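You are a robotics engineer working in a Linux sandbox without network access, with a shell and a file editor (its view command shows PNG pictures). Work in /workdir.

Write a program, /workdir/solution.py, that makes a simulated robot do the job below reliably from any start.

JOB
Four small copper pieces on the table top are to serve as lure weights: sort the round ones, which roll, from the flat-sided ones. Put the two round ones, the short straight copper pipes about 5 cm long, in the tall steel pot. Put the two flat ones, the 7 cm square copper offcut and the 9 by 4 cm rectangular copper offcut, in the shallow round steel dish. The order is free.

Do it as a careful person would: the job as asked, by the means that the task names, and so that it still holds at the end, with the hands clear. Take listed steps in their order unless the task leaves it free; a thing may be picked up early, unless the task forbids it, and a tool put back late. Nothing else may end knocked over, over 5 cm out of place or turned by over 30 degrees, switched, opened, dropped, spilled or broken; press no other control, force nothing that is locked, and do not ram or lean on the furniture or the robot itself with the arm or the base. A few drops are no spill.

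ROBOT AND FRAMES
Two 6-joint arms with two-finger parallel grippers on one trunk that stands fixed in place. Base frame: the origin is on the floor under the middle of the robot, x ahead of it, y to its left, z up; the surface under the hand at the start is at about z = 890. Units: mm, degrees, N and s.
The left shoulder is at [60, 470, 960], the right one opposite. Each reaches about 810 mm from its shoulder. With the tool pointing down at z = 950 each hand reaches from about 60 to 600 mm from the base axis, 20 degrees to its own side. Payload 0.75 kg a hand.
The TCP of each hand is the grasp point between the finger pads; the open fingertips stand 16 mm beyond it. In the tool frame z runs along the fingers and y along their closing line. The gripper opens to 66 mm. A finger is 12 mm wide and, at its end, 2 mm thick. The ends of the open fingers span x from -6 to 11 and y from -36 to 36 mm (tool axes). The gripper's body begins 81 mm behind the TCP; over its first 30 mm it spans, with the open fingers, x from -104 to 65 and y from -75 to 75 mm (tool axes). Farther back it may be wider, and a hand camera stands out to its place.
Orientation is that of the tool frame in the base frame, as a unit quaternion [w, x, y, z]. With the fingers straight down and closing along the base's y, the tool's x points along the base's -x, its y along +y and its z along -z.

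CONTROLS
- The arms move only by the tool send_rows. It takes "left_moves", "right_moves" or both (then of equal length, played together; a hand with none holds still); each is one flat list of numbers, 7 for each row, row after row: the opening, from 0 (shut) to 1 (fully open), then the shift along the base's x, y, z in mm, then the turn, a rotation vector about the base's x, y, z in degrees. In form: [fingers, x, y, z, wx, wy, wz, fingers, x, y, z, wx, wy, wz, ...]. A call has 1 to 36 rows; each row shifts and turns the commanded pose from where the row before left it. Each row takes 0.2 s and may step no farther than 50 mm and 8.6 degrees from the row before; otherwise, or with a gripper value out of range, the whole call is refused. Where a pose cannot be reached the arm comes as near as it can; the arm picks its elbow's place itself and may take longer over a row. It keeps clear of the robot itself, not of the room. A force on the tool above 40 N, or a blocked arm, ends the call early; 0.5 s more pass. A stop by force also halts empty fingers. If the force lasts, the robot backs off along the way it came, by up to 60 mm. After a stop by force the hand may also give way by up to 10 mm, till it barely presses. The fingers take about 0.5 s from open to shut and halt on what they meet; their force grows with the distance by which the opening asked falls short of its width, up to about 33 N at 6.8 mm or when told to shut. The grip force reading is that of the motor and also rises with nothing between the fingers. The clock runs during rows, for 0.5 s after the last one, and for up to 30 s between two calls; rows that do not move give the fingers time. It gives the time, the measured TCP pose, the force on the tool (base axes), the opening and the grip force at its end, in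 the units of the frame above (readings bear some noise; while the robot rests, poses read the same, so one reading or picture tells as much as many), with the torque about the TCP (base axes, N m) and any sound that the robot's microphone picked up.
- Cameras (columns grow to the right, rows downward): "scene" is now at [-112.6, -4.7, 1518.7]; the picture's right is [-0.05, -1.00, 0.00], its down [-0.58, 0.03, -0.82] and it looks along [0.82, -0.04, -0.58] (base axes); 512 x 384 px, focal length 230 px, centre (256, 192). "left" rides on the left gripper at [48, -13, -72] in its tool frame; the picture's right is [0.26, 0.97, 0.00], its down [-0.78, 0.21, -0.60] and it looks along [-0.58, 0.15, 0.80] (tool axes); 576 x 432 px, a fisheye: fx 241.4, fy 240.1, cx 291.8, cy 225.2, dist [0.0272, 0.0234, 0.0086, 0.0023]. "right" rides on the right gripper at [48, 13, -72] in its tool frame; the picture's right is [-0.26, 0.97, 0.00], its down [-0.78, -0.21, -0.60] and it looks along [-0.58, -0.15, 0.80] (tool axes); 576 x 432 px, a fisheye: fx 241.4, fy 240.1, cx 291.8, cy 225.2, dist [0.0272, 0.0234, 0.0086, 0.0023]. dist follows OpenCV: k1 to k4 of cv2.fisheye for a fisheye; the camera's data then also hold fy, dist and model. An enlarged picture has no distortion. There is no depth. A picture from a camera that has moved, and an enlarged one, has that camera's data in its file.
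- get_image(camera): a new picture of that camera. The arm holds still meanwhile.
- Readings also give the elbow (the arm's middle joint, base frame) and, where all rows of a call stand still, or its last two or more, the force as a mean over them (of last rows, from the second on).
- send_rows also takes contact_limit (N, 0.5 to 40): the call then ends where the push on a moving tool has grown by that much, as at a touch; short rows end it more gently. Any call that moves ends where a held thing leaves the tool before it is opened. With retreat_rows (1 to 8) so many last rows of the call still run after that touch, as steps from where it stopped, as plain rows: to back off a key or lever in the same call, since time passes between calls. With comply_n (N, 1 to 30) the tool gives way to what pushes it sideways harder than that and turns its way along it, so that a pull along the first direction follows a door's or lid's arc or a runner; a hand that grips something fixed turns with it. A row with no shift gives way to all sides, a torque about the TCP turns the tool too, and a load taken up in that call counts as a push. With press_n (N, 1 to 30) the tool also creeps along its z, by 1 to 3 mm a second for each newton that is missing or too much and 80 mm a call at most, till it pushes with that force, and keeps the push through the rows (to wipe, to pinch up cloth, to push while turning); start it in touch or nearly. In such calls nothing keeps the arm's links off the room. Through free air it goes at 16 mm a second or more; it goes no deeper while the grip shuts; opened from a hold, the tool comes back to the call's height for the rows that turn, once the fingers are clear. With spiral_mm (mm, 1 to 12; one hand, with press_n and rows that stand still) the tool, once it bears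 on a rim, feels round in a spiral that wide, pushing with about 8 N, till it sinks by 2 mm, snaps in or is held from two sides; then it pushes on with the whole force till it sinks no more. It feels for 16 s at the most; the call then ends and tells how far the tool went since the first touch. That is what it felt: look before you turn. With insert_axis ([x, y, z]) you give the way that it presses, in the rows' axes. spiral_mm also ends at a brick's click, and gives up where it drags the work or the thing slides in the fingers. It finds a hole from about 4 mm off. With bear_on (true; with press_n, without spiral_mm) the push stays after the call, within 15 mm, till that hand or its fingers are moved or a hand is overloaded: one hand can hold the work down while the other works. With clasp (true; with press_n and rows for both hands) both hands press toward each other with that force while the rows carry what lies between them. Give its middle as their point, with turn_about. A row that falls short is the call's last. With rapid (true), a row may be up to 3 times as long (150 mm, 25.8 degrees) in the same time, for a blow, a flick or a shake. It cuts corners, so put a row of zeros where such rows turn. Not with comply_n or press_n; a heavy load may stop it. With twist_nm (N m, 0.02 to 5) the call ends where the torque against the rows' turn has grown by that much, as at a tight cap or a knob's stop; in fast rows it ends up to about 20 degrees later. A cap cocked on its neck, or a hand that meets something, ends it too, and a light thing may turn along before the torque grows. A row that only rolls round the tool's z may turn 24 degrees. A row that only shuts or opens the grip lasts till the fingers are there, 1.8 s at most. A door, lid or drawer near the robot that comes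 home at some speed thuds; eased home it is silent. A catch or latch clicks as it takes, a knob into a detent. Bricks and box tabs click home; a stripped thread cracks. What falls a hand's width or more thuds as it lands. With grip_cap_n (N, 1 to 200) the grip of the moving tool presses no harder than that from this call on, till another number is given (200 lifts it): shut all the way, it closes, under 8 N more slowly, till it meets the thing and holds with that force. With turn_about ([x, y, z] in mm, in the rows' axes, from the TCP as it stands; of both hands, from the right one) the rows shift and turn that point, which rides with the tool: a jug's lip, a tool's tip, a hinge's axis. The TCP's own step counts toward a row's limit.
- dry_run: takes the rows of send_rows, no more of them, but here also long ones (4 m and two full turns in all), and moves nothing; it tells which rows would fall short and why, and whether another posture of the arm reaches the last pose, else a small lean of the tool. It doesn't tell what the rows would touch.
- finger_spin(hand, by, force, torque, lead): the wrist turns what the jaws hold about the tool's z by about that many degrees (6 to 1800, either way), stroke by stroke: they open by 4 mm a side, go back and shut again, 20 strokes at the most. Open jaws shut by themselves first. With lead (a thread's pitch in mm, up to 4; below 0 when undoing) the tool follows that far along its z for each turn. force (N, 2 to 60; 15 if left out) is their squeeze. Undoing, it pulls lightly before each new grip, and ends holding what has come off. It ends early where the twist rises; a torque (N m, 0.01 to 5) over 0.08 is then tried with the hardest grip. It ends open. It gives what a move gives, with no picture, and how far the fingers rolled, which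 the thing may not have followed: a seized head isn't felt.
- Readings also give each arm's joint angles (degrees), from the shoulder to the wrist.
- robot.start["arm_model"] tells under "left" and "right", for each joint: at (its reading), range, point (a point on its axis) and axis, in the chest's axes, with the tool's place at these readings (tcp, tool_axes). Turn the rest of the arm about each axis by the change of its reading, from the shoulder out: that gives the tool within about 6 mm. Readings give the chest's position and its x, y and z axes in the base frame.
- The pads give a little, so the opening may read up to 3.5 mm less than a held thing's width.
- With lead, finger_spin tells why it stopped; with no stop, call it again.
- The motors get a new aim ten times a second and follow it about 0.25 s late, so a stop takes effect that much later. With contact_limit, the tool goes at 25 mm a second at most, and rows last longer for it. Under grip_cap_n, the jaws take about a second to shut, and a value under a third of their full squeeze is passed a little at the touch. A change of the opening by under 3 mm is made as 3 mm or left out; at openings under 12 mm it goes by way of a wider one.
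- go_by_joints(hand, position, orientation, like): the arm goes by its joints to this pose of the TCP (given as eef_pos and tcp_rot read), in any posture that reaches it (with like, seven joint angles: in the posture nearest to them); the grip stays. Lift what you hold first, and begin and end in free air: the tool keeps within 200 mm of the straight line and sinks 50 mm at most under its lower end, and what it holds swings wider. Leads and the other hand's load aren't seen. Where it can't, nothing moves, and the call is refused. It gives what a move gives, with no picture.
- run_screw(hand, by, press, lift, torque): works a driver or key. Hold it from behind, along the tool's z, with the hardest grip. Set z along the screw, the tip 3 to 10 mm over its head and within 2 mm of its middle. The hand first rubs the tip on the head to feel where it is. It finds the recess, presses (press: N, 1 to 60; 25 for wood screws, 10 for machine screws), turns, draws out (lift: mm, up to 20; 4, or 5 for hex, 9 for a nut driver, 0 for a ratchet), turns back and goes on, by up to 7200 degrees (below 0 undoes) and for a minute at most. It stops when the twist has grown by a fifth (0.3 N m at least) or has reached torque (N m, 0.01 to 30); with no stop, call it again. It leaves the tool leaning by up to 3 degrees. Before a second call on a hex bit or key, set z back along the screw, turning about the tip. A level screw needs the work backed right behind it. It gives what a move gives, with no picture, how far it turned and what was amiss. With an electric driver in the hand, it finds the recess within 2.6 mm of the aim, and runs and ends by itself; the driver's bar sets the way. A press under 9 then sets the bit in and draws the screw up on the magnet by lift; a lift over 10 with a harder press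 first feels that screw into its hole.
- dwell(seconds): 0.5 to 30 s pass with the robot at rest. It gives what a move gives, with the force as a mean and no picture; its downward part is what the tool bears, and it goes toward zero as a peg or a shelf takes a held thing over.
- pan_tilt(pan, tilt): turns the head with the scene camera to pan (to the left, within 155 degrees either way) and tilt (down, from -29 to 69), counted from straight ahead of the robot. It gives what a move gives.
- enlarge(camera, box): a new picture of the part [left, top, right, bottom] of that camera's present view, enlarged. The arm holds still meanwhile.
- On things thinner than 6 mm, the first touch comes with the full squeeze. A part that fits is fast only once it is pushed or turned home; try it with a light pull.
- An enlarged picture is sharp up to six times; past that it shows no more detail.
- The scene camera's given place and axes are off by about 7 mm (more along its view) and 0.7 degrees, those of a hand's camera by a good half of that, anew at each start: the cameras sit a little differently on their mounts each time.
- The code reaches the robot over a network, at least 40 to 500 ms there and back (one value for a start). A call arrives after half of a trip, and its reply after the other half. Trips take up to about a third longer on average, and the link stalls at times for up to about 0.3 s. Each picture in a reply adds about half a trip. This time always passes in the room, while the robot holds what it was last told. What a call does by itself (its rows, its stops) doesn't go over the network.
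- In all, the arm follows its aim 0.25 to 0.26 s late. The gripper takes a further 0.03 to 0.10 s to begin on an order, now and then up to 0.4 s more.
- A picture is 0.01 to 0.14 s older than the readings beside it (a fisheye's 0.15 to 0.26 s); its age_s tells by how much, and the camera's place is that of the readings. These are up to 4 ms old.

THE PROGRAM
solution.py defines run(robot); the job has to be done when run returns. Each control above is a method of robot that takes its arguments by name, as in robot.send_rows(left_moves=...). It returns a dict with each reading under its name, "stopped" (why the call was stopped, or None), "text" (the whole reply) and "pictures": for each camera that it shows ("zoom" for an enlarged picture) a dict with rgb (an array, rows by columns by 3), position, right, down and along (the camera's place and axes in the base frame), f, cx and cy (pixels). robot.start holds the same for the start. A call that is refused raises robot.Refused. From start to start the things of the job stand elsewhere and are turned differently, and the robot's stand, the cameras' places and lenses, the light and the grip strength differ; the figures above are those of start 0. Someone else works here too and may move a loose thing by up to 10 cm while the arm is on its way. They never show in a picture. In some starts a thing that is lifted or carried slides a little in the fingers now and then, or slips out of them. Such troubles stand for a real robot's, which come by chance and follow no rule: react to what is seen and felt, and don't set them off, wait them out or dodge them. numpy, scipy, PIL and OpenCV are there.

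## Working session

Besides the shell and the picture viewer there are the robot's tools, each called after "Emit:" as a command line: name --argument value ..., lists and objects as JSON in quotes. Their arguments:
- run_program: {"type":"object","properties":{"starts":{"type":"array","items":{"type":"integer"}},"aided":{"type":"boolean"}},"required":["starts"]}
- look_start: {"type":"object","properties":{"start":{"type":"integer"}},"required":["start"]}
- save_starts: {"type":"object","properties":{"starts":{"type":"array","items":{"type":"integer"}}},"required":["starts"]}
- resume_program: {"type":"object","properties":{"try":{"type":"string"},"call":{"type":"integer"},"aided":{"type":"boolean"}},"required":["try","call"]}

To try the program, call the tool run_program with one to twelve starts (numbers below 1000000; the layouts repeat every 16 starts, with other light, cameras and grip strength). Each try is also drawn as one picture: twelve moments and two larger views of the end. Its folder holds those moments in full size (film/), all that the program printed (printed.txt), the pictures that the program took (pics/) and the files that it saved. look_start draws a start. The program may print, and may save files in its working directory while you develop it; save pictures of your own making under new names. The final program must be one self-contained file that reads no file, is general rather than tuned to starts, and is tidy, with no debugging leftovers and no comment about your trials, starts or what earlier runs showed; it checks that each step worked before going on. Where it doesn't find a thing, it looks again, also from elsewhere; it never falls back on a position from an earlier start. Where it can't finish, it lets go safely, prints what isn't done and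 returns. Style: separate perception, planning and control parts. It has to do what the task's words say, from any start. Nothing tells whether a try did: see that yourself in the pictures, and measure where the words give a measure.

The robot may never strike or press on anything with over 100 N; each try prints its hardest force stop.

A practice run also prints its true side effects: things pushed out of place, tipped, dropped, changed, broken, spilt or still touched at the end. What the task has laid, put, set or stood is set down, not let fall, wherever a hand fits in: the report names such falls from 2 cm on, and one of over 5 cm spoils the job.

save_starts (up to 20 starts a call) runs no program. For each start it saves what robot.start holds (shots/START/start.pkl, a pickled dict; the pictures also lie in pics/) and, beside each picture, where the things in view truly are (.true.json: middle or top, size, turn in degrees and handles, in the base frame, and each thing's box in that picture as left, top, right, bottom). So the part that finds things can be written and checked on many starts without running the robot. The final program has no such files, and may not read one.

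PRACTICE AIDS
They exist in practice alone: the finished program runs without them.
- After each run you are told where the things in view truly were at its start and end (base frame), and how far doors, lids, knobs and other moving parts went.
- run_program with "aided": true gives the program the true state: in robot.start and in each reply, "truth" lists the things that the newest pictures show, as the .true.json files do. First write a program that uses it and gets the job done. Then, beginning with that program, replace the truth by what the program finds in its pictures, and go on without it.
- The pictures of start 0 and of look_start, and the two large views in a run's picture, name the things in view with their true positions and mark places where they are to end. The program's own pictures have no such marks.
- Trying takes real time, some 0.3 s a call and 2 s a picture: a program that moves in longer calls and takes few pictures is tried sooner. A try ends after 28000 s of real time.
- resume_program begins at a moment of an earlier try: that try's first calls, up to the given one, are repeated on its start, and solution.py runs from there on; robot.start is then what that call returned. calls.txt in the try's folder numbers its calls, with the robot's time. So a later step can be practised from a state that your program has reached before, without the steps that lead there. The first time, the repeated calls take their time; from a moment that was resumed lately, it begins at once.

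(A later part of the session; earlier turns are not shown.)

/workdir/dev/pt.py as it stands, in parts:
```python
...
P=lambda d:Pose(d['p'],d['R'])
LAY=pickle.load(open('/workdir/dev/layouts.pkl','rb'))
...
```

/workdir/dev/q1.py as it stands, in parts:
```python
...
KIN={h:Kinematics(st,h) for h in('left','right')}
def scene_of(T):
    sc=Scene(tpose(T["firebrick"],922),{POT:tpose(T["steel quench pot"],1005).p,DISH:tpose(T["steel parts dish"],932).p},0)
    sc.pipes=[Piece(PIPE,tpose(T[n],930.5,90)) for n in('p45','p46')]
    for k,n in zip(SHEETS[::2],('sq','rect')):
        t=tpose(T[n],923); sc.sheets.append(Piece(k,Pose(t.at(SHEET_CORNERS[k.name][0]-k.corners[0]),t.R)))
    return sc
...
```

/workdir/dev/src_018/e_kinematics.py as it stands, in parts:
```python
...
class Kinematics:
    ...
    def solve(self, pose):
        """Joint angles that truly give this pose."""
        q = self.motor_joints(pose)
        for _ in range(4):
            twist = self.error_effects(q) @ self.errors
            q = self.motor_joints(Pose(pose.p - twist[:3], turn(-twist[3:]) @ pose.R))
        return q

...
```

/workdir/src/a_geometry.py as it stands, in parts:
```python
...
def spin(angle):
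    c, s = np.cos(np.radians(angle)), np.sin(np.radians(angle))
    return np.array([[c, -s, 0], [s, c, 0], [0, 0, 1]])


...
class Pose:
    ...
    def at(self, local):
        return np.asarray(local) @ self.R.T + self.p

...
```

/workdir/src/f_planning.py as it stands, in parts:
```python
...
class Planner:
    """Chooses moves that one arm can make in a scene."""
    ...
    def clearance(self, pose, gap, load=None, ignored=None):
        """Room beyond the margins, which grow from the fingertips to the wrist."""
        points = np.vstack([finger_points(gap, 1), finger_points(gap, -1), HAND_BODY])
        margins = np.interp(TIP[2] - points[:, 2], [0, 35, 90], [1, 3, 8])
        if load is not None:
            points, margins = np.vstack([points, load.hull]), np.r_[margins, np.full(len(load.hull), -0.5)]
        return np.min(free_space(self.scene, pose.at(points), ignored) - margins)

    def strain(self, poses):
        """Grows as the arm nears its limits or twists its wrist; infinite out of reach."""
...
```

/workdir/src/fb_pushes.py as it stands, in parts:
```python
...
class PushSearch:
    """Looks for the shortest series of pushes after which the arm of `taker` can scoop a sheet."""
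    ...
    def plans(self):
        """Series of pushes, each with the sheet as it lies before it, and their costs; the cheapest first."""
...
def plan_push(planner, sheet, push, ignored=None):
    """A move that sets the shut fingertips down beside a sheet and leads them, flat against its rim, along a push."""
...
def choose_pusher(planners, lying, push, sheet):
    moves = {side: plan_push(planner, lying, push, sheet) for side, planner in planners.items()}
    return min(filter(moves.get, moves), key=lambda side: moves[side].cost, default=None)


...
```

```bash
cd /workdir; cat src/c_things.py src/d_handeye.py
```

```text
# ----------------------------------------------------------------------------
# Perception: the brick, the pot, the dish and the copper pieces
# ----------------------------------------------------------------------------
def ramp(value, low, high):
    return np.clip((value - low) / (high - low), 0, 1)


class PipeKind:
    """A pipe's frame lies at its middle, with x along it."""

    name, rise = "pipe", PIPE_RADIUS + SHEET_THICKNESS  # it may lie on a sheet
    step, yaws, least_support, least_score = 0.8, span(0, 176, 4), 0.62, 1.12
    shape = staticmethod(pipe_shape)
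    corners = np.array([[1, 1, 0], [-1, 1, 0], [-1, -1, 0], [1, -1, 0]]) * [PIPE_LENGTH / 2, PIPE_RADIUS, 0]
    body = lattice(span(-18, 18, 3), span(-6, 6, 2), [0])
    hull = np.vstack([round_edge(X * x, Y, Z, PIPE_RADIUS, span(0, 315, 45))[0]
                      for x in np.linspace(-PIPE_LENGTH / 2, PIPE_LENGTH / 2, 5)])

    @staticmethod
    def colour(tone):
        """How much a tone, counted from the brick's, looks like pipe and not like its redder mirror image."""
        coppery = np.maximum(ramp(tone[..., 1], 0, 0.15), 0.7 * ramp(tone[..., 0], 0, 0.2))
        return coppery - ramp(tone[..., 1], 0.6, 1.1) * (0.5 + 1.5 * ramp(-tone[..., 0], 0.6, 1.1))


class SheetKind:
    """A sheet's frame lies on its top face, at its centre of weight."""

    rise = SHEET_THICKNESS
    step, yaws, least_support, least_score = 1.5, span(0, 356, 4), 0.55, 1.0

    def __init__(self, name, corners):
        moments = cv2.moments(corners[:, :2].astype(np.float32))
        self.name = name
        self.corners = corners - np.array([moments["m10"], moments["m01"], 0]) / moments["m00"]
        self.shape = sheet_shape(self.corners)
        self.hull = np.vstack([self.corners, self.shape(None)[0]])
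        grid = lattice(span(-54, 54, 3), span(-54, 54, 3), [0])
        self.body = grid[inset(self.corners, grid) > 2]

    @staticmethod
    def colour(tone):
        """How much a tone, counted from the brick's, looks like copper sheet."""
        return ramp(tone[..., 1], 0, 0.3)


PIPE = PipeKind()
SHEETS = [SheetKind(name, face) for name, corners in SHEET_CORNERS.items()
          for face in (corners, corners[::-1] * [1, -1, 1])]  # either side up


@dataclass(eq=False)
class Piece:
    """A copper piece; its pose is in the base frame, or in the tool frame while it is held."""

    kind: object
    pose: Pose

    @property
    def hull(self):
        return self.pose.at(self.kind.hull)

    @property
    def corners(self):
        return self.pose.at(self.kind.corners)


@dataclass
class Scene:
    brick: Pose  # middle of the top; x along the brick, y away from the robot
    vessels: dict  # middle of each rim
    copper_in_dish: float  # square millimetres
    pipes: list = field(default_factory=list)
    sheets: list = field(default_factory=list)

    @property
    def pieces(self):
        return self.pipes + self.sheets

    def missing(self, wanted):
        return wanted - Counter(piece.kind.name for piece in self.pieces)

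    def ground(self, points):
        """The height of what a piece would lie on at each point."""
        height = np.where(self.within_brick(points) > -5, BRICK_Z, TABLE_Z)
        for vessel, rim in self.vessels.items():
            height = np.where(np.linalg.norm(level(points - rim), axis=-1) < vessel.rim_radius, vessel.floor_z, height)
        return height

    def covered(self, points):
        """Which points of the brick's top lie under or close by a piece."""
        covered = np.zeros(points.shape[:-1], bool)
        for sheet in self.sheets:
            covered |= inset(sheet.corners, points) > -3
        for pipe in self.pipes:
            covered |= np.linalg.norm(points - pipe.pose.p, axis=-1) < 25
        return covered

    def within_brick(self, points):
        """How far points lie inside the brick's outline."""
        return np.min(BRICK_SIZE[:2] / 2 - np.abs(self.brick.local(points)[..., :2]), -1)


def brick_tone(edges, brick):
    """The colour of the brick's clean top, which the colour of copper is judged against."""
    top = edges.tones_at(brick_grid(brick, 4.0, -5)).reshape(-1, 3)
    return np.median(top[top[:, 0] > np.median(top[:, 0])], 0)


def level_camera(view, brick):
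    """The head camera's error, as a pose in its own frame, that shows in the brick's known size and height."""
    edges, changes = Edges(view), np.zeros(9)
    tone = brick_tone(edges, brick) - [0.2, 0, 0]
    outline = brick_shape(brick.local(view.pose.p))
    doubt = np.array([8, 8, 12, 1, 1, 1, 100, 100, 100])

    def changed(v):
        return Pose(v[:3], turn(v[3:6])), nudged(brick, v[6:])

    for reach in (18, 8, 3, 2):
        error, pose = changed(changes)
        uv, normal = view.placed(view.pose @ error).normals(*outline_of(lambda _: outline, pose, view))
        found, weight = edges.nearest(uv, normal, reach, tone)

        def misfit(v):
            error, pose = changed(v)
            errors = np.sum((view.placed(view.pose @ error).project(pose.at(outline[0])) - found) * normal, -1)
            return np.r_[softened(errors, reach / 3) * weight, v / doubt * reach / 2]

        changes = least_squares(misfit, changes).x
    return changed(changes)


def find_brick(view, centre, half):
    edges = Edges(view)
    guesses = search_level(view, brick_shape, centre + Z * (BRICK_Z - centre[2]), half, 3.0, span(-180, -5, 5), 4)
    brick = max((edges.fit(brick_shape, guess, (2, 1.5)) for guess in guesses),
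                key=lambda pose: edges.support(brick_shape, pose))
    return brick if edges.support(brick_shape, brick) > 0.7 else None


def find_vessel(view, vessel, centre, half, taken=()):
    """The middle of a vessel's rim; rims that the picture shows at the `taken` points are passed over."""
    edges, shape = Edges(view), vessel_shape(vessel)
    rims = [edges.fit(shape, guess, (2, 1.5))
            for guess in search_level(view, shape, centre + Z * (vessel.rim_z - centre[2]), half, 2.5, [0], 5)]
    rims = [rim for rim in rims if edges.support(shape, rim) > 0.55
            and all(unit(rim.p - view.pose.p) @ unit(point - view.pose.p) < np.cos(0.06) for point in taken)]
    return max(rims, key=lambda rim: edges.support(shape, rim)).p if rims else None


def fit_rim(view, vessel, rim):
    """The middle of a rim that a nearby camera shows about where it is expected, or None."""
    edges, shape = Edges(view), vessel_shape(vessel)
    fits = [edges.fit(shape, guess, (6, 3, 2), changed=Pose.shifted)
            for guess in [Pose(rim, np.eye(3)), *search_level(view, shape, rim, (130, 130), 2.5, [0], 3)]]
    best = max(fits, key=lambda pose: edges.support(shape, pose))
    return best.p if edges.support(shape, best) > 0.5 and np.linalg.norm(best.p - rim) < 12 else None


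def find_pieces(edges, kind, tone, centre, half, most=1, leniency=0.0):
    """Scores and pieces of a kind that lie on the level surface through `centre`, the best first."""
    def colour(seen):
        return kind.colour(seen - tone)

    found = []
    for guess in search_level(edges.view, kind.shape, centre + Z * kind.rise, half, kind.step, kind.yaws,
                              2 + 3 * most, kind.body, colour):
        pose = edges.fit(kind.shape, guess, (3 * kind.step, 2))
        support = edges.support(kind.shape, pose)
        score = support + 0.5 * colour(edges.tones_at(pose.at(kind.body))).mean()
        if support > kind.least_support - leniency and score > kind.least_score - 2 * leniency:
            found.append((score, Piece(kind, pose)))
    return distinct(found)[:most]


def distinct(found):
    """Drops each find that lies where a better one does."""
    kept = []
    for score, piece in sorted(found, key=lambda find: -find[0]):
        body = level(piece.pose.at(piece.kind.body))
        if all(np.mean(cdist(body, level(other.pose.at(other.kind.body))).min(1) < 3) < 0.3 for _, other in kept):
            kept.append((score, piece))
    return kept


def disc(radius):
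    points = lattice(span(-radius, radius, 1), span(-radius, radius, 1), [0])
    return points[np.linalg.norm(points, axis=1) < radius]


def copper_area(view, vessel, rim):
    """Square millimetres of a vessel's floor that are much redder than its steel."""
    redness = Edges(view).tones_at(level(rim) + Z * vessel.floor_z + disc(vessel.floor_radius - 5))[:, 1]
    return np.sum(redness > np.percentile(redness, 10) + 0.5)


def count_pipes(view, vessel, rim):
    """How many pipes a view from above shows on a vessel's floor."""
    edges, floor = Edges(view), level(rim) + Z * vessel.floor_z
    tone = np.median(edges.tones_at(floor + disc(vessel.floor_radius - 5)), 0)
    return sum(np.linalg.norm(level(pipe.pose.p - rim)) < vessel.floor_radius
               for _, pipe in find_pieces(edges, PIPE, tone, floor, (90, 90), 2))
# ----------------------------------------------------------------------------
# Perception: where a hand camera and its fingers truly are
# ----------------------------------------------------------------------------
def finger_outline(gap):
    """Points, tangents and outward directions of the finger edges that a hand camera sees."""
    points, tangents, outward = [], [], []
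    for side in (1, -1):
        back = np.array([TIP[0] + TIP_HALF_WIDTH, side * (gap / 2 + 2.2), TIP[2]])
        inner = np.array([TIP[0] - TIP_HALF_WIDTH, side * gap / 2, TIP[2]])
        for start, tangent, lengths, out in (
                (back, [0.21, side * 0.41, -1], span(2, 40, 3), [1, side, 0]),
                (inner, [-0.35, side * 0.10, -1], span(2, 44, 3), [-1, -side, 0]),
                (inner, X, span(1.5, 8.5, 1), [0, -side, 1])):
            points += [start + length * np.array(tangent) for length in lengths]
            tangents += [tangent] * len(lengths)
            outward += [out] * len(lengths)
    return np.array(points), np.array(tangents, float), np.array(outward, float)


def locate_mount(views, mount, gap):
    """The camera's pose in the tool frame, from the open fingers in some of its pictures."""
    points, tangents, outward = finger_outline(gap)
    greys = [blur(np.log(view.rgb.mean(-1) + 10), 0.8) for view in views]
    camera = views[0].placed(mount)
    _, normal = camera.normals(points, tangents, outward)

    def contrast(uv, reach):
        steps = [sample(g, uv + reach * normal) - sample(g, uv - reach * normal) for g in greys]
        return np.mean(np.clip(steps, -0.2, 0.5), 0)

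    shifts = lattice(*[span(-15, 15, 1.25)] * 3)
    twist = np.r_[shifts[contrast(camera.project(points - shifts[:, None]), 2.5).mean(-1).argmax()], 0, 0, 0]

    def pixels(twist):
        return camera.placed(mount.twisted(twist)).project(points)

    for reach in (4, 3):
        trials = pixels(twist) + span(-reach, reach, 0.25)[:, None, None] * normal
        strength = contrast(trials, 1.0)
        found = trials[strength.argmax(0), np.arange(len(points))]
        weight = np.clip(strength.max(0) / 0.3, 0, 1)
        twist = least_squares(lambda t: np.r_[softened(np.sum((pixels(t) - found) * normal, -1), 1) * weight, 2 * t[3:]],
                              twist).x
    agreeing = (np.linalg.norm(pixels(twist) - found, axis=1) < 2) & (weight > 0.3)
    return mount.twisted(twist) if min(half.mean() for half in np.split(agreeing, 2)) > 0.5 else None


def brick_grid(brick, step, margin):
    half = BRICK_SIZE[:2] / 2 + margin
    u, v = np.meshgrid(np.arange(-half[0], half[0], step), np.arange(-half[1], half[1], step))
    return brick.at(np.stack([u, v, 0 * u], -1))


def texture(view, grid, fine, coarse):
    """The grain of the brick as seen on a grid, free of light and contrast."""
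    green = np.log(sample(view.rgb[..., 1].copy(), view.project(grid)) + 10)
    grain = blur(green, fine) - blur(green, coarse)
    return grain / np.sqrt(blur(grain ** 2, 1.5 * coarse) + 0.008 ** 2)


def peak(scores):
    """Sub-pixel place and height of the best score, or None if it lies on the border."""
    i, j = np.unravel_index(scores.argmax(), scores.shape)
    if not (0 < i < scores.shape[0] - 1 and 0 < j < scores.shape[1] - 1):
        return None
    offset = [0.5 * (a - c) / (a - 2 * b + c - 1e-9) for a, b, c in (scores[i - 1:i + 2, j], scores[i, j - 1:j + 2])]
    return np.add((i, j), offset), scores[i, j]


def align_roughly(view, reference, brick):
    """The camera pose that lays the whole brick over its picture from the head."""
    step, margin, search = 2.0, 10, 70
    wanted = texture(reference, brick_grid(brick, step, margin), 1, 6)
    grid = brick_grid(brick, step, margin + search)
    best = (-1, view.pose)
    for spin, rise in itertools.product(span(-9, 9, 3), (-12, 0, 12)):
        pose = view.pose.twisted(np.r_[0, 0, rise, 0, 0, spin], brick.p)
        found = peak(cv2.matchTemplate(texture(view.placed(pose), grid, 1, 6), wanted, cv2.TM_CCOEFF_NORMED))
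        if found and found[1] > best[0]:
            row, column = found[0] * step - search
            best = (found[1], pose.shifted(-brick.R @ [column, row, 0]))
    return best[1]


def match_patches(view, reference, brick, covered, step, half, search):
    """Points of the brick's bare top, the pixels that show them, and how well they match."""
    grid = brick_grid(brick, step, search * step)
    scale = (1.0, 4.0) if step < 1 else (0.9, 3.5)
    wanted, seen = texture(reference, grid, *scale), texture(view, grid, *scale)
    hidden, inside = covered(grid), view.shows(view.project(grid))
    edge = search + half + 2
    matches = []
    for i in np.linspace(edge, grid.shape[0] - edge - 1, 9).astype(int):
        for j in np.linspace(edge, grid.shape[1] - edge - 1, 19).astype(int):
            patch = np.s_[i - half:i + half + 1, j - half:j + half + 1]
            if hidden[patch].mean() > (0.1 if step < 1 else 0.5) or not inside[patch].all():
                continue
            window = seen[i - half - search:i + half + search + 1, j - half - search:j + half + search + 1]
            found = peak(cv2.matchTemplate(window, wanted[patch], cv2.TM_CCOEFF_NORMED))
            if found and found[1] > 0.3:
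                row, column = (found[0] - search) * step
                matches.append([*grid[i, j], *view.project(grid[i, j] + brick.R @ [column, row, 0]), found[1]])
    matches = np.reshape(matches, (-1, 6))
    return matches[:, :3], matches[:, 3:5], matches[:, 5]


def locate_camera(view, reference, brick, covered, rough):
    """A hand camera's true pose and the information matrix of its twist, from the brick's grain."""
    pose = align_roughly(view, reference, brick) if rough else view.pose
    for step, half, search, slack in ((1.0, 18, 16, 3.0), (1.0, 14, 7, 1.5), (0.5, 20, 5, 0.7)):
        points, uv, weight = match_patches(view.placed(pose), reference, brick, covered, step, half, search)
        if len(points) < 10:
            return None

        def misfit(twist):
            error = view.placed(pose.twisted(twist)).project(points) - uv
            return np.r_[(error * weight[:, None]).ravel(), twist[:3] / 20, twist[3:] / 5]

        fit = least_squares(misfit, np.zeros(6), loss="cauchy", f_scale=4 * slack)
        fit = least_squares(misfit, fit.x, loss="cauchy", f_scale=slack)
        pose = pose.twisted(fit.x)
    agreeing = np.linalg.norm(view.placed(pose).project(points) - uv, axis=1) < 1.0
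    if agreeing.sum() < max(10, 0.5 * len(points)):
        return None
    return pose, fit.jac.T @ fit.jac
```

```bash
cd /workdir; cat src/a_geometry.py src/b_outlines.py
```

```text
import copy
import itertools
from collections import Counter
from dataclasses import dataclass, field, replace

import cv2
import numpy as np
from scipy.optimize import least_squares
from scipy.spatial.distance import cdist
from scipy.spatial.transform import Rotation

# ----------------------------------------------------------------------------
# Sizes of the things and of the hand (mm, degrees)
# ----------------------------------------------------------------------------
TABLE_Z = 890.0
BRICK_SIZE = np.array([229.0, 114.0, 32.0])
BRICK_ROUNDING = 2.8
BRICK_Z = TABLE_Z + BRICK_SIZE[2]
PIPE_RADIUS, PIPE_LENGTH = 7.5, 45.5
SHEET_THICKNESS = 1.0
SHEET_CORNERS = {"square offcut": np.array([[35, 35, 0], [-5, 25, 0], [-35, -35, 0], [35, -35, 0]], float),
                 "rectangular offcut": np.array([[40.5, 15, 0], [-45, 20, 0], [-45, -20, 0], [45, -15, 0]])}


@dataclass(frozen=True)
class Vessel:
    name: str
    rim_radius: float
    wall_radius: float
    floor_radius: float
    rim_z: float
    floor_z: float


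POT = Vessel("pot", 69.0, 65.0, 63.0, TABLE_Z + 115, TABLE_Z + 4)
DISH = Vessel("dish", 75.0, 70.0, 63.0, TABLE_Z + 42, TABLE_Z + 14)

FULL_GAP = 66.0
TIP = np.array([4.0, 0.0, 16.0])  # middle between the fingertips, tool frame
TIP_HALF_WIDTH = 5.0
X, Y, Z = np.eye(3)


class Trouble(Exception):
    """A step could not be done or did not work."""


# ----------------------------------------------------------------------------
# Geometry
# ----------------------------------------------------------------------------
def unit(v):
    v = np.asarray(v, float)
    return v / np.linalg.norm(v, axis=-1, keepdims=True)


def level(v):
    return np.asarray(v, float) * [1, 1, 0]


def turn(vector):
    return Rotation.from_rotvec(np.asarray(vector, float), degrees=True).as_matrix()


def spin(angle):
    c, s = np.cos(np.radians(angle)), np.sin(np.radians(angle))
    return np.array([[c, -s, 0], [s, c, 0], [0, 0, 1]])


def pitch(angle):
    c, s = np.cos(np.radians(angle)), np.sin(np.radians(angle))
    return np.array([[c, 0, s], [0, 1, 0], [-s, 0, c]])


def turn_of(matrix):
    return Rotation.from_matrix(matrix).as_rotvec(degrees=True)


def heading(yaw):
    a = np.radians(yaw)
    return np.stack([np.cos(a), np.sin(a), np.zeros_like(a)], -1)


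def yaw_of(v):
    return np.degrees(np.arctan2(v[1], v[0]))


def wrap(angle, period=360.0):
    return (angle + period / 2) % period - period / 2


def tool_axes(pointing, closing):
    z = unit(pointing)
    y = unit(closing - z * (closing @ z))
    return np.column_stack([np.cross(y, z), y, z])


def leaning(direction, lean):
    """Downward direction that leans by some degrees toward a level direction."""
    a = np.radians(lean)
    return unit(level(direction)) * np.sin(a) - Z * np.cos(a)


def span(low, high, step):
    return np.linspace(low, high, int(round((high - low) / step)) + 1)


def lattice(*axes):
    return np.stack(np.meshgrid(*axes, indexing="ij"), -1).reshape(-1, len(axes))


def inset(corners, points):
    """How far points lie inside a level convex polygon that runs anticlockwise; below zero outside."""
    inward = np.cross(Z, unit(np.roll(corners, -1, 0) - corners))
    return np.min(np.sum((np.asarray(points)[..., None, :] - corners) * inward, -1), -1)


def chord(corners, point, way):
    """How far a level convex polygon reaches from a point in it, in a given direction."""
    outward = np.cross(unit(np.roll(corners, -1, 0) - corners), Z)
    facing = outward @ way > 1e-6
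    return np.min(np.sum((corners - point) * outward, -1)[facing] / (outward @ way)[facing])


@dataclass
class Pose:
    p: np.ndarray
    R: np.ndarray

    @staticmethod
    def placing(local, point, R):
        """The pose with axes R that has its point `local` at `point`."""
        return Pose(point - R @ local, R)

    def __matmul__(self, other):
        return Pose(self.at(other.p), self.R @ other.R)

    def at(self, local):
        return np.asarray(local) @ self.R.T + self.p

    def local(self, point):
        return (np.asarray(point) - self.p) @ self.R

    def inverse(self):
        return Pose(-self.p @ self.R, self.R.T)

    def shifted(self, shift):
        return Pose(self.p + shift, self.R)

    def twisted(self, twist, pivot=None):
        """Shifted by twist[:3] and turned by twist[3:] about the pivot."""
        pivot = self.p if pivot is None else pivot
        R = turn(twist[3:])
        return Pose(pivot + R @ (self.p - pivot) + twist[:3], R @ self.R)

    def twist_to(self, other):
        return np.r_[other.p - self.p, turn_of(other.R @ self.R.T)]

    def toward(self, other, share):
        return self.twisted(share * self.twist_to(other))


class View:
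    """A picture with the camera that took it."""

    def __init__(self, picture):
        axes = np.column_stack([picture["right"], picture["down"], picture["along"]])
        self.pose = Pose(np.array(picture["position"], float), Rotation.from_matrix(axes).as_matrix())
        self.focal = np.array([picture["f"], picture.get("fy", picture["f"])])
        self.centre = np.array([picture["cx"], picture["cy"]])
        self.fisheye = picture.get("dist")
        self.rgb = np.asarray(picture["rgb"], np.float32)
        self.size = np.array(self.rgb.shape[1::-1])
        self.blind = np.zeros(self.rgb.shape[:2], np.float32)

    def placed(self, pose):
        view = copy.copy(self)
        view.pose = pose
        return view

    def project(self, points):
        c = self.pose.local(points)
        if self.fisheye is None:
            return c[..., :2] / np.maximum(c[..., 2:], 1e-6) * self.focal + self.centre - 0.5
        r = np.hypot(c[..., 0], c[..., 1]) + 1e-9
        angle = np.arctan2(r, c[..., 2])
        bent = angle * np.polyval([*self.fisheye[::-1], 1], angle ** 2)
        return c[..., :2] * (bent / r)[..., None] * self.focal + self.centre

    def normals(self, points, tangents, outward):
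        """Pixels of points on an outline, and its normals there toward the side of `outward`."""
        uv = self.project(points)
        along = self.project(points + 0.1 * tangents) - uv
        normal = unit(along[..., ::-1] * [1, -1] + 1e-12)
        side = np.sum((self.project(points + 0.1 * outward) - uv) * normal, -1, keepdims=True)
        return uv, normal * np.where(side < 0, -1, 1)

    def hide(self, points):
        """Marks the part of the picture that a convex body with these points covers."""
        points = points[unit(self.pose.local(points))[:, 2] > 0.2]
        if len(points) > 2:
            cv2.fillConvexPoly(self.blind, cv2.convexHull(np.round(self.project(points)).astype(np.int32)), 1.0)

    def shows(self, uv, margin=3):
        return np.all((uv > margin) & (uv < self.size - 1 - margin), -1) & (sample(self.blind, uv) < 0.5)


def sample(image, uv):
    """Values of an image at pixel positions of any array shape."""
    flat = np.asarray(uv, np.float32).reshape(-1, 2)
    padded = np.pad(flat, ((0, -len(flat) % 1024), (0, 0))).reshape(-1, 1024, 2)
    values = cv2.remap(image, padded, None, cv2.INTER_LINEAR, borderMode=cv2.BORDER_REPLICATE)
    return values.reshape(-1, *image.shape[2:])[:len(flat)].reshape(uv.shape[:-1] + image.shape[2:])


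def blur(image, sigma):
    return cv2.GaussianBlur(image, (0, 0), sigma)


# ----------------------------------------------------------------------------
# Perception: finding things of known shape by their outlines
# ----------------------------------------------------------------------------
# A shape is a function of the eye's place in the thing's own frame. It gives the outline that is
# seen from there: an array of points, their tangents and their outward directions.
def straight_edge(middle, tangent, outward, length, step=2.0):
    points = middle + span(-length / 2 + step, length / 2 - step, step)[:, None] * tangent
    return np.array([points, np.broadcast_to(tangent, points.shape), np.broadcast_to(outward, points.shape)])


def round_edge(centre, first, second, radius, angles):
    c, s, _ = heading(angles).T[..., None]
    outward = c * first + s * second
    return np.array([centre + radius * outward, c * second - s * first, outward])


def sides(size):
    """Outward direction, tangent, distance from the middle and length of a rectangle's sides."""
    return [(sign * out, tangent, depth / 2, length) for sign in (1, -1)
            for out, tangent, depth, length in ((X, Y, size[0], size[1]), (Y, X, size[1], size[0]))]


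def sheet_shape(corners):
    edges = [straight_edge((a + b) / 2, unit(b - a), np.cross(unit(b - a), Z), np.linalg.norm(b - a))
             for a, b in zip(corners, np.roll(corners, -1, 0))]
    return lambda eye: np.hstack(edges)


def brick_shape(eye):
    edges = []
    for out, tangent, distance, length in sides(BRICK_SIZE):
        depth = BRICK_SIZE[2] - BRICK_ROUNDING if eye @ out > distance else BRICK_ROUNDING
        core = out * (distance - BRICK_ROUNDING) - Z * depth
        grazed = unit(np.cross(tangent, eye - core))
        edges.append(straight_edge(core + grazed * np.copysign(BRICK_ROUNDING, grazed @ out), tangent, out,
                                   length - 6, 3.0))
    return np.hstack(edges)


def pipe_shape(eye):
    facing = unit(eye * [0, 1, 1])
    across = np.cross(facing, X)
    near = X * np.copysign(PIPE_LENGTH / 2, eye[0])
    return np.hstack([straight_edge(across * PIPE_RADIUS, X, across, PIPE_LENGTH),
                      straight_edge(-across * PIPE_RADIUS, X, -across, PIPE_LENGTH),
                      with_outward(round_edge(near, facing, across, PIPE_RADIUS, span(-80, 80, 16)), -near),
                      with_outward(round_edge(near, facing, across, PIPE_RADIUS, span(100, 260, 16)), near),
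                      with_outward(round_edge(-near, facing, across, PIPE_RADIUS, span(-80, 80, 16)), -near)])


def with_outward(edge, outward):
    edge[2] = unit(outward)
    return edge


def vessel_shape(vessel):
    def shape(eye):
        across = unit(np.cross(Z, eye))
        height = vessel.rim_z - TABLE_Z
        walls = [straight_edge(out * vessel.wall_radius - Z * height / 2, Z, out, height - 24, 4.0)
                 for out in (across, -across) if np.linalg.norm(level(eye)) > 4 * vessel.rim_radius]
        return np.hstack([round_edge(np.zeros(3), X, Y, vessel.rim_radius, span(0, 357, 3)), *walls])
    return shape


def outline_of(shape, pose, view):
    points, tangents, outward = shape(pose.local(view.pose.p))
    return pose.at(points), tangents @ pose.R.T, outward @ pose.R.T


def tones(rgb):
    """Lightness, redness and yellowness, on a scale that a change of light only shifts."""
    return np.log(rgb + 12) @ np.array([[0.3, 2.5, 0.5], [0.5, -2.5, 0.5], [0.2, 0, -1]], np.float32)


def edge_directions(image, faint):
    """Two channels, the cosine and sine of twice the direction across each edge; zero where there is none."""
    gx, gy = (cv2.Sobel(image, cv2.CV_32F, *order, scale=1 / 8) for order in ((1, 0), (0, 1)))
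    xx, yy, xy = (gx * gx).sum(-1), (gy * gy).sum(-1), (gx * gy).sum(-1)
    return np.stack([xx - yy, 2 * xy], -1) / (xx + yy + faint ** 2)[..., None]


def doubled(normals):
    return np.stack([normals[..., 0] ** 2 - normals[..., 1] ** 2, 2 * normals[..., 0] * normals[..., 1]], -1)


def search_level(view, shape, centre, half, step, yaws, count, body=None, colour=None):
    """The likeliest poses of a shape that lies level at the height of `centre`, within `half` of it.

    With `body`, points on the thing, it counts too how much their tones have its `colour`.
    """
    rows, columns = (np.arange(-h, h, step) for h in half[::-1])
    grid = centre + np.stack(np.broadcast_arrays(columns, rows[:, None], 0), -1)
    uv = view.project(grid)
    pixels = np.linalg.norm(view.project(centre + Y * step) - view.project(centre))
    flat = sample(blur(tones(view.rgb), max(0.4 * pixels, 0.5)), uv)
    layers = [*np.moveaxis(edge_directions(flat, 0.05), -1, 0)] + ([] if body is None else [colour(flat)])
    layers = [blur((layer * view.shows(uv)).astype(np.float32), 0.6) for layer in layers]
    eye = view.pose.p - centre

    def flattened(points):
        return (eye + (points - eye) * eye[2] / (eye[2] - points[:, 2:]))[:, :2] / step

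    def mean_over(layer, cells, weights):
        reach = int(np.abs(cells).max()) + 2
        kernel = np.zeros((2 * reach + 1, 2 * reach + 1), np.float32)
        np.add.at(kernel, tuple(np.round(cells + reach).astype(int).T[::-1]), weights / len(cells))
        return cv2.filter2D(layer, -1, kernel, borderType=cv2.BORDER_CONSTANT)

    best, best_yaw = np.full(grid.shape[:2], -1.0), np.zeros(grid.shape[:2])
    for yaw in yaws:
        points, tangents, _ = shape(eye @ spin(yaw)) @ spin(yaw).T
        cells = flattened(points)
        across = doubled(unit((flattened(points + tangents) - cells)[:, ::-1] * [1, -1] + 1e-9))
        score = mean_over(layers[0], cells, across[:, 0]) + mean_over(layers[1], cells, across[:, 1])
        if body is not None:
            score += 0.5 * mean_over(layers[2], flattened(body @ spin(yaw).T), 1.0)
        best, best_yaw = np.maximum(best, score), np.where(score > best, yaw, best_yaw)
    poses = []
    for _ in range(count):
        cell = np.unravel_index(best.argmax(), best.shape)
        poses.append(Pose(grid[cell], spin(best_yaw[cell])))
        best[np.linalg.norm(grid - grid[cell], axis=-1) < 8 * step] = -1
    return poses


def softened(errors, scale):
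    """Errors whose squares add up to a cost that outliers hardly change."""
    return scale * np.sign(errors) * np.sqrt(np.log1p((errors / scale) ** 2))


def nudged(pose, change):
    return Pose(pose.p + [change[0], change[1], 0], spin(change[2]) @ pose.R)


class Edges:
    """The edges in one picture, to which outlines are fitted."""

    def __init__(self, view):
        self.view = view
        self.tones = blur(tones(view.rgb), 0.8)
        self.directions = edge_directions(self.tones, 0.025).astype(np.float32)

    def tones_at(self, points):
        return sample(self.tones, self.view.project(points))

    def nearest(self, uv, normal, reach, inner_tone=None):
        """The strongest edge within reach along each normal, and a weight for it."""
        offsets = span(-reach, reach, 0.25)[:, None, None]
        trials = uv + offsets * normal
        step = np.linalg.norm(sample(self.tones, trials + normal) - sample(self.tones, trials - normal), axis=-1)
        weight = np.clip(np.sum(sample(self.directions, trials) * doubled(normal), -1), 0, 1)
        if inner_tone is not None:
            unlike = (sample(self.tones, trials - 3 * normal) - inner_tone) / [0.6, 0.4, 0.4]
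            weight = weight * np.exp(-np.sum(unlike ** 2, -1))
        strength = np.sqrt(step) * weight * (1 - 0.3 * (offsets[..., 0] / reach) ** 2)
        best = strength.argmax(0), np.arange(len(uv))
        return trials[best], weight[best] * self.view.shows(uv)

    def fit(self, shape, pose, reaches, inner_tone=None, changed=nudged):
        """Moves a pose onto the edges by three numbers that `changed` applies to it."""
        for reach in reaches:
            outline = outline_of(shape, pose, self.view)
            uv, normal = self.view.normals(*outline)
            found, weight = self.nearest(uv, normal, reach, inner_tone)
            points = pose.local(outline[0])

            def misfit(change):
                errors = np.sum((self.view.project(changed(pose, change).at(points)) - found) * normal, -1)
                return np.r_[softened(errors, reach / 4) * weight, change / 10]

            pose = changed(pose, least_squares(misfit, np.zeros(3), max_nfev=8).x)
        return pose

    def support(self, shape, pose):
        """How well edges run along the outline, from -1 to 1; up to half of it may be out of sight."""
        uv, normal = self.view.normals(*outline_of(shape, pose, self.view))
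        shown = self.view.shows(uv)
        return np.sum(sample(self.directions, uv)[shown] * doubled(normal[shown])) / max(shown.sum(), len(uv) / 2)
```

```bash
cd /workdir; cat dev/ed.py dev/q5.py dev/cl.py dev/build.py; cat dev/sm.py dev/sh.py
```

```text
def sub(f,a,b):
    f='/workdir/src/'+f; s=open(f).read(); assert s.count(a)>=1,(f,a); open(f,'w').write(s.replace(a,b,1))
from q1 import *
for s,k,uv,yaw in((13,1,(93,-20),3),(8,0,(-30,0),0)):
    sc=scene_of(LAY[s]); sc.pipes=[]; sh=sc.sheets[k]; sc.sheets=[sh]; sh.pose=Pose(sc.brick.at([*uv,1]),spin(yaw))
    pl={h:Planner(k,sc) for h,k in KIN.items()}; R=pl['right']; S=PushSearch(R,sh); P=S.plans()
    print(s,sc.brick.p,len(P),'alongs',S.alongs[S.slides_left==0],'yaws',S.yaws[S.turns_left==0])
    for c,steps in P[:60:4]:
        l,p=steps[-1]; end=Piece(sh.kind,l.pose@p.track[-1])
        print(round(c),sc.brick.local(end.pose.p)[:2],round(yaw_of(end.pose.R[:,0])),R.best(sheet_scoops(R,end,18),ignored=sh) is not None,[(choose_pusher(pl,*x,sh),round(yaw_of(x[0].pose.R@x[1].normal)),sc.brick.local(x[0].pose.at(x[1].point))[:2].round().tolist()) for x in steps])
"""closed loop of planning and simulated pushes: cl.py lay|rand seed count"""
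from q1 import *
from ps import simulate,path_of
import exp; exp.log=lambda *a:None
mode,seed,count=sys.argv[1],int(sys.argv[2]),int(sys.argv[3]); rng=np.random.default_rng(seed); N=[]
_goals=PushSearch.list_goals; CACHE={}
def goals(s,taker,sheet):
    key=(id(s.scene),id(taker.kin),sheet.kind.name,tuple(tuple(o.pose.p) for o in s.scene.pieces if o is not sheet))
    if key not in CACHE: before=set(s.__dict__); _goals(s,taker,sheet); CACHE[key]={k:v for k,v in s.__dict__.items() if k not in before}
    s.__dict__.update(CACHE[key])
PushSearch.list_goals=goals
for it in range(count):
    s=(it+seed)%16; sc=scene_of(LAY[s]); sc.pipes=[]; CACHE.clear()
    if mode=='rand':
        sh=sc.sheets[it%2]; sc.sheets=[sh]; sh.pose=sc.brick@Pose(np.array([rng.uniform(-98,98),rng.uniform(-42,42),1]),spin(rng.uniform(0,360)))
    pl={h:Planner(k,sc) for h,k in KIN.items()}; R=pl['right']; t0=time.time(); out=[s,[np.round(sc.brick.local(x.pose.p)[:2]) for x in sc.sheets]]; n=0; ok=True
    while sc.sheets:
        sh=next((x for x in sc.sheets if plan_scoop(R,x,GOOD_BITE)),None)
        if sh: sc.sheets.remove(sh); out+=['S']; continue
        r=plan_shift(pl,R) if n<25 else None
        if not r: out+=['STUCK',[(x.kind.name[:2],np.round(sc.brick.local(x.pose.p)[:2]),round(yaw_of(x.pose.R[:,0]))) for x in sc.sheets]]; ok=False; break
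        side,sh,pu=r; e=complex(*rng.normal(0,1.2,2)); path=[(p+e,m) for p,m in path_of(pu)]; path[-1]=(path[-1][0]+complex(*rng.normal(0,1.2,2)),path[-1][1])
        P,y=simulate(plane(sh.kind.corners),path,rng.uniform(0,.08),rng.uniform(31,37)); sh.pose=sh.pose@Pose(space(P),spin(y+rng.normal(0,1))); n+=1; out+=[side[0]+sh.kind.name[0]]
        if sc.within_brick(sh.pose.p)<7: out+=['EDGE %.0f'%sc.within_brick(sh.pose.p)]
    N.append((n,ok))
    if mode=='lay' or not ok or n>6 or any('EDGE' in str(o) for o in out): print(*out,'%.0fs'%(time.time()-t0),flush=True)
N=np.array(N); print('mean pushes',N[:,0].mean(),'ok',N[:,1].sum(),'of',len(N))
"""python3 dev/build.py [final]: joins src into solution.py; `final` drops the log lines."""
import glob,sys,ast
DOC=open('/workdir/src/doc.txt').read()
body=''.join(open(f).read().rstrip('\n')+'\n\n\n' for f in sorted(glob.glob('/workdir/src/[a-z]*_*.py'))).rstrip('\n')+'\n'
if 'final' in sys.argv:
    lines=body.split('\n'); drop=set()
    for n in ast.walk(ast.parse(body)):
        if isinstance(n,ast.Expr) and isinstance(n.value,ast.Call) and getattr(n.value.func,'id','')=='log': drop|=set(range(n.lineno-1,n.end_lineno))
    body='\n'.join(l for i,l in enumerate(lines) if i not in drop); compile(body,'s','exec')
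else:
    body+='''

np.set_printoptions(precision=1,suppress=True,linewidth=200)
_L=[None]; _F=open('log.txt','w')
_init=Link.__init__; _call=Link.call
def _i(s,r): _init(s,r); s.n=0; _L[0]=s
def _c(s,name,**k):
    s.n+=1; r=_call(s,name,**k)
    if r.get('stopped') or 'thud' in r.get('text','') or 'sound' in r.get('text',''): log('TEXT',r.get('stopped'),'|',[l for l in r['text'].split(chr(10)) if 'thud' in l or 'sound' in l])
    return r
Link.__init__=_i; Link.call=_c
def log(*a,keep=None):
    if keep is None: return print("%3d"%_L[0].n,*a,file=_F,flush=True)
    import pickle
    v=keep[0]; pickle.dump((dict(v.__dict__,pose=(v.pose.p,v.pose.R),rgb=v.rgb.astype(np.uint8),blind=v.blind>.5),*keep[1:]),open("keep_%03d_%s.pkl"%(_L[0].n,keep[1]),"wb"))
'''
    for extra in sys.argv[1:]: body+=open(extra).read()
open('/workdir/solution.py','w').write(DOC+body)
"""python3 sm.py NNN : compact summary of the runs with that number"""
import sys,glob,re,os
for d in sorted(glob.glob('/workdir/runs/%s_*'%sys.argv[1]),key=lambda d:int(d.split('start')[1])):
    L=open(d+'/log.txt').read().split('\n'); print('==',os.path.basename(d),'layout',int(d.split('start')[1])%16)
    for l in L:
        if re.search(sys.argv[2] if len(sys.argv)>2 else r'Trouble|TEXT|not sighted|no fix|None$|left:|Error|File',l): print('  ',l[:190])
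"""pushes: wanted and got (in the brick's frame), and how far the brick was dragged"""
import sys,glob,re,os,numpy as np
np.set_printoptions(precision=0,suppress=True)
num=lambda s:np.array([float(v) for v in re.findall(r'-?\d+\.?\d*',s)])
rows=[]; V='-v' in sys.argv
for pat in [a for a in sys.argv[1:] if a!='-v']:
  for d in sorted(glob.glob('/workdir/runs/%s*'%pat)):
    L=open(d+'/log.txt').read().split('\n')
    for i,l in enumerate(L):
        m=re.match(r'\s*(\d+) SHIFT (\d+) (\w+) (\w+) offcut (\[.*?\]) -> (\[.*?\]) (-?\d+)',l)
        if not m: continue
        has=lambda x:('sheet '+m[4] in x or 'find '+m[4] in x)
        j=next((k for k in range(i,len(L)) if 'survey' in L[k]),None)
        if j is None or not any('pressed' in x for x in L[i:j]): continue
        prev=[x for x in L[:i] if has(x)]; nxt=[x for x in L[i:] if has(x)]
        if not nxt: continue
        f=lambda x:num(x.split('offcut')[1])
        a,b=f(prev[-1]),f(nxt[0]); B0=num([x for x in L[:i] if 'survey' in x][-1].split('brick')[1])[:4]; B1=num(L[j].split('brick')[1])[:4]
        want=(num(m[6])-num(m[5]))[:2]; wy=(int(m[7])-a[4]+180)%360-180; got=(b-a)[1:3]-(B1-B0)[:2]; gy=(b[4]-a[4]-(B1-B0)[3]+180)%360-180
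        land=num([x for x in L[i:j] if 'landed' in x][0].split('landed')[1])
        rows.append([np.linalg.norm(got-want),abs(gy-wy),np.linalg.norm((B1-B0)[:2]),np.linalg.norm(want),abs(wy)])
        if V or rows[-1][0]>7 or rows[-1][1]>8 or rows[-1][2]>1.5: print(d[-5:],m[1],m[3][0],m[4][:4],'want',want,wy,'got',got,'%.0f'%gy,'brick',(B1-B0)[[0,1,3]],'land z %.1f F %.0f'%(land[2],land[5]))
r=np.array(rows); np.set_printoptions(precision=1); print(len(r),'pushes; err mm, err deg, drag, len, turn: median',np.median(r,0),'mean',r.mean(0),'90%',np.percentile(r,90,0))
```

```bash
cd /workdir/dev; cat q1.py | head -30; cat > q6.py <<'E'
from q1 import *
for s,k,uv,yaw in((13,1,(93,-20),3),(8,0,(-30,0),0)):
    sc=scene_of(LAY[s]); sc.pipes=[]; sh=sc.sheets[k]; sc.sheets=[sh]; sh.pose=Pose(sc.brick.at([*uv,1]),spin(yaw))
    pl={h:Planner(k,sc) for h,k in KIN.items()}; R=pl['right']; S=PushSearch(R,sh); P=S.plans()
    print(s,sc.brick.p,sc.vessels.values())
    c,steps=P[0]
    for l,p in steps:
        if choose_pusher(pl,l,p,sh): continue
        for side in pl:
            class Sp(Planner):
                def best(s,moves,load=None,ignored=None):
                    for m in moves: print(side,round(m.cost),'strain %.1f'%s.strain(m.poses),[round(s.clearance(q,0,None,ignored)) for q in m.poses],s.kin.solve(m.poses[1]).round())
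            plan_push(Sp(KIN[side],sc),l,p,sh)
E
python3 q6.py
```

```text
from pt import *
st=pickle.load(open('/workdir/shots/0/start.pkl','rb'))
KIN={h:Kinematics(st,h) for h in('left','right')}
def scene_of(T):
    sc=Scene(tpose(T["firebrick"],922),{POT:tpose(T["steel quench pot"],1005).p,DISH:tpose(T["steel parts dish"],932).p},0)
    sc.pipes=[Piece(PIPE,tpose(T[n],930.5,90)) for n in('p45','p46')]
    for k,n in zip(SHEETS[::2],('sq','rect')):
        t=tpose(T[n],923); sc.sheets.append(Piece(k,Pose(t.at(SHEET_CORNERS[k.name][0]-k.corners[0]),t.R)))
    return sc
PARK={h:Pose(np.array([300,sg*400,1130.]),DOWN) for h,sg in(('left',1),('right',-1))}
if __name__=='__main__':
  for s,T in LAY.items():
    sc=scene_of(T); pl={h:Planner(k,sc) for h,k in KIN.items()}; out=[s]; t0=time.time()
    for pipe in sc.pipes:
        try:
            side=choose_picker(pl,pipe); p=pl[side]; g=plan_pipe_grasp(p,pipe); load=held(pipe,g.poses[-1]); lean=lambda g:round(np.degrees(np.arccos(-g.R[2,2])))
            out+=['|',side,'lean',lean(g.poses[-1]),'c%.0f'%g.cost]
            e=plan_pot_entry(p,load)
            if not e: out+=['RELAY']; continue
            q=p.kin.solve(e.poses[0])
            out+=['pot lean',lean(e.poses[-1]),'fall %.0f'%((e.poses[-1]@load.pose).p[2]-901.5),'slack %.0f'%p.kin.slack(q),'bend %.0f'%p.kin.elbow_bend(p.kin.solve(e.poses[1]))]
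        except Trouble as e: out+=[e]
    print(*out,'%.1fs'%(time.time()-t0))
13 [440.  75. 922.] dict_values([array([ 594.,   13., 1005.]), array([ 480., -145.,  932.])])
left 0 strain inf [27, -2, -2, -2, 1] [ -49.   63.   11.    0.  106. -150.]
left 0 strain inf [27, -2, -2, -2, 1] [-49.  63.  11.   0. 106.  29.]
left 5 strain inf [28, -10, -7, -3, 2] [ -46.   62.   11.   -8.   94. -149.]
left 5 strain inf [28, -6, -7, -3, 2] [-47.  62.  11.  -8.  94.  30.]
left 5 strain inf [27, -7, -6, -6, 1] [ -51.   64.   11.    8.  118. -150.]
left 5 strain inf [27, -12, -10, -7, 1] [-51.  64.  11.   8. 118.  30.]
left 10 strain 4.6 [29, -11, -8, -1, 2] [ -43.   41.   56.  -19.   59. -139.]
left 10 strain 4.8 [29, -12, -8, 0, 2] [-44.  42.  52. -19.  61.  40.]
left 10 strain inf [26, -15, -13, -7, 1] [ -53.   66.   11.   16.  129. -147.]
left 10 strain inf [25, -14, -13, -7, 1] [-53.  67.  11.  16. 128.  32.]
right 0 strain inf [27, -2, -2, -2, 1] [ 49.  63.  11.   0. 106. -53.]
right 0 strain inf [27, -2, -2, -2, 1] [ 48.  63.  11.   0. 106. 127.]
right 5 strain inf [28, -10, -7, -3, 2] [ 52.  64.  11. -12. 114. -54.]
right 5 strain inf [28, -6, -7, -3, 2] [ 52.  64.  11. -13. 114. 126.]
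right 5 strain inf [27, -7, -6, -6, 1] [ 45.  62.  11.  13.  98. -54.]
right 5 strain inf [27, -12, -10, -7, 1] [ 44.  62.  11.  13.  98. 125.]
right 10 strain inf [29, -11, -8, -1, 2] [ 55.  66.  11. -25. 122. -56.]
right 10 strain inf [29, -12, -8, 0, 2] [ 55.  66.  11. -25. 122. 124.]
right 10 strain inf [26, -15, -13, -7, 1] [ 40.  50.  39.  27.  77. -64.]
right 10 strain 27.0 [25, -14, -13, -7, 1] [ 40.  48.  42.  27.  76. 115.]
8 [303.  40. 922.] dict_values([array([ 456.,   68., 1005.]), array([ 343., -180.,  932.])])
left 0 strain 3.3 [22, -2, -2, -2, -2, 1, 1] [ -55.   29.   72.    0.   80. -145.]
left 0 strain 0.3 [22, -2, -2, -2, -1, 1, 1] [-56.  30.  69.   0.  80.  34.]
left 5 strain 3.0 [22, -11, -12, -12, -10, -4, 2] [ -52.   21.   86.  -10.   62. -138.]
left 5 strain 0.5 [22, -7, -7, -6, -7, -1, 2] [-52.  22.  84. -10.  63.  41.]
left 5 strain 6.6 [23, -7, -6, -3, 2, 2, 2] [ -58.   39.   55.    8.   99. -148.]
left 5 strain 5.9 [23, -10, -9, -3, 2, 2, 2] [-59.  41.  52.   8. 100.  32.]
left 10 strain 2.6 [21, -13, -14, -13, -11, -4, 2] [ -47.   15.   99.  -28.   47. -121.]
left 10 strain 1.0 [21, -13, -14, -13, -11, -4, 2] [-48.  16.  97. -27.  47.  57.]
left 10 strain inf [24, -13, -11, 0, 2, 2, 2] [ -61.   56.   26.   17.  123. -145.]
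left 10 strain inf [24, -13, -10, 0, 2, 2, 2] [-62.  63.  13.  18. 129.  37.]
right 0 strain inf [22, -2, -2, -2, -2, 1, 1] [ 62.  62.  11.   0. 107. -28.]
right 0 strain inf [22, -2, -2, -2, -1, 1, 1] [ 62.  62.  11.   0. 107. 152.]
right 5 strain inf [22, -11, -12, -12, -10, -4, 2] [ 65.  64.  11.  -7. 118. -28.]
right 5 strain inf [22, -7, -7, -6, -7, -1, 2] [ 64.  64.  11.  -7. 119. 151.]
right 5 strain inf [23, -7, -6, -3, 2, 2, 2] [ 60.  47.  41.   8.  80. -30.]
right 5 strain inf [23, -10, -9, -3, 2, 2, 2] [ 60.  44.  45.   8.  77. 149.]
right 10 strain inf [21, -13, -14, -13, -11, -4, 2] [ 66.  66.  11. -15. 129. -30.]
right 10 strain inf [21, -13, -14, -13, -11, -4, 2] [ 66.  66.  11. -15. 130. 149.]
right 10 strain 0.3 [24, -13, -11, 0, 2, 2, 2] [ 57.  35.  66.  19.  55. -41.]
right 10 strain inf [24, -13, -10, 0, 2, 2, 2] [ 57.  34.  69.  20.  54. 138.]
```

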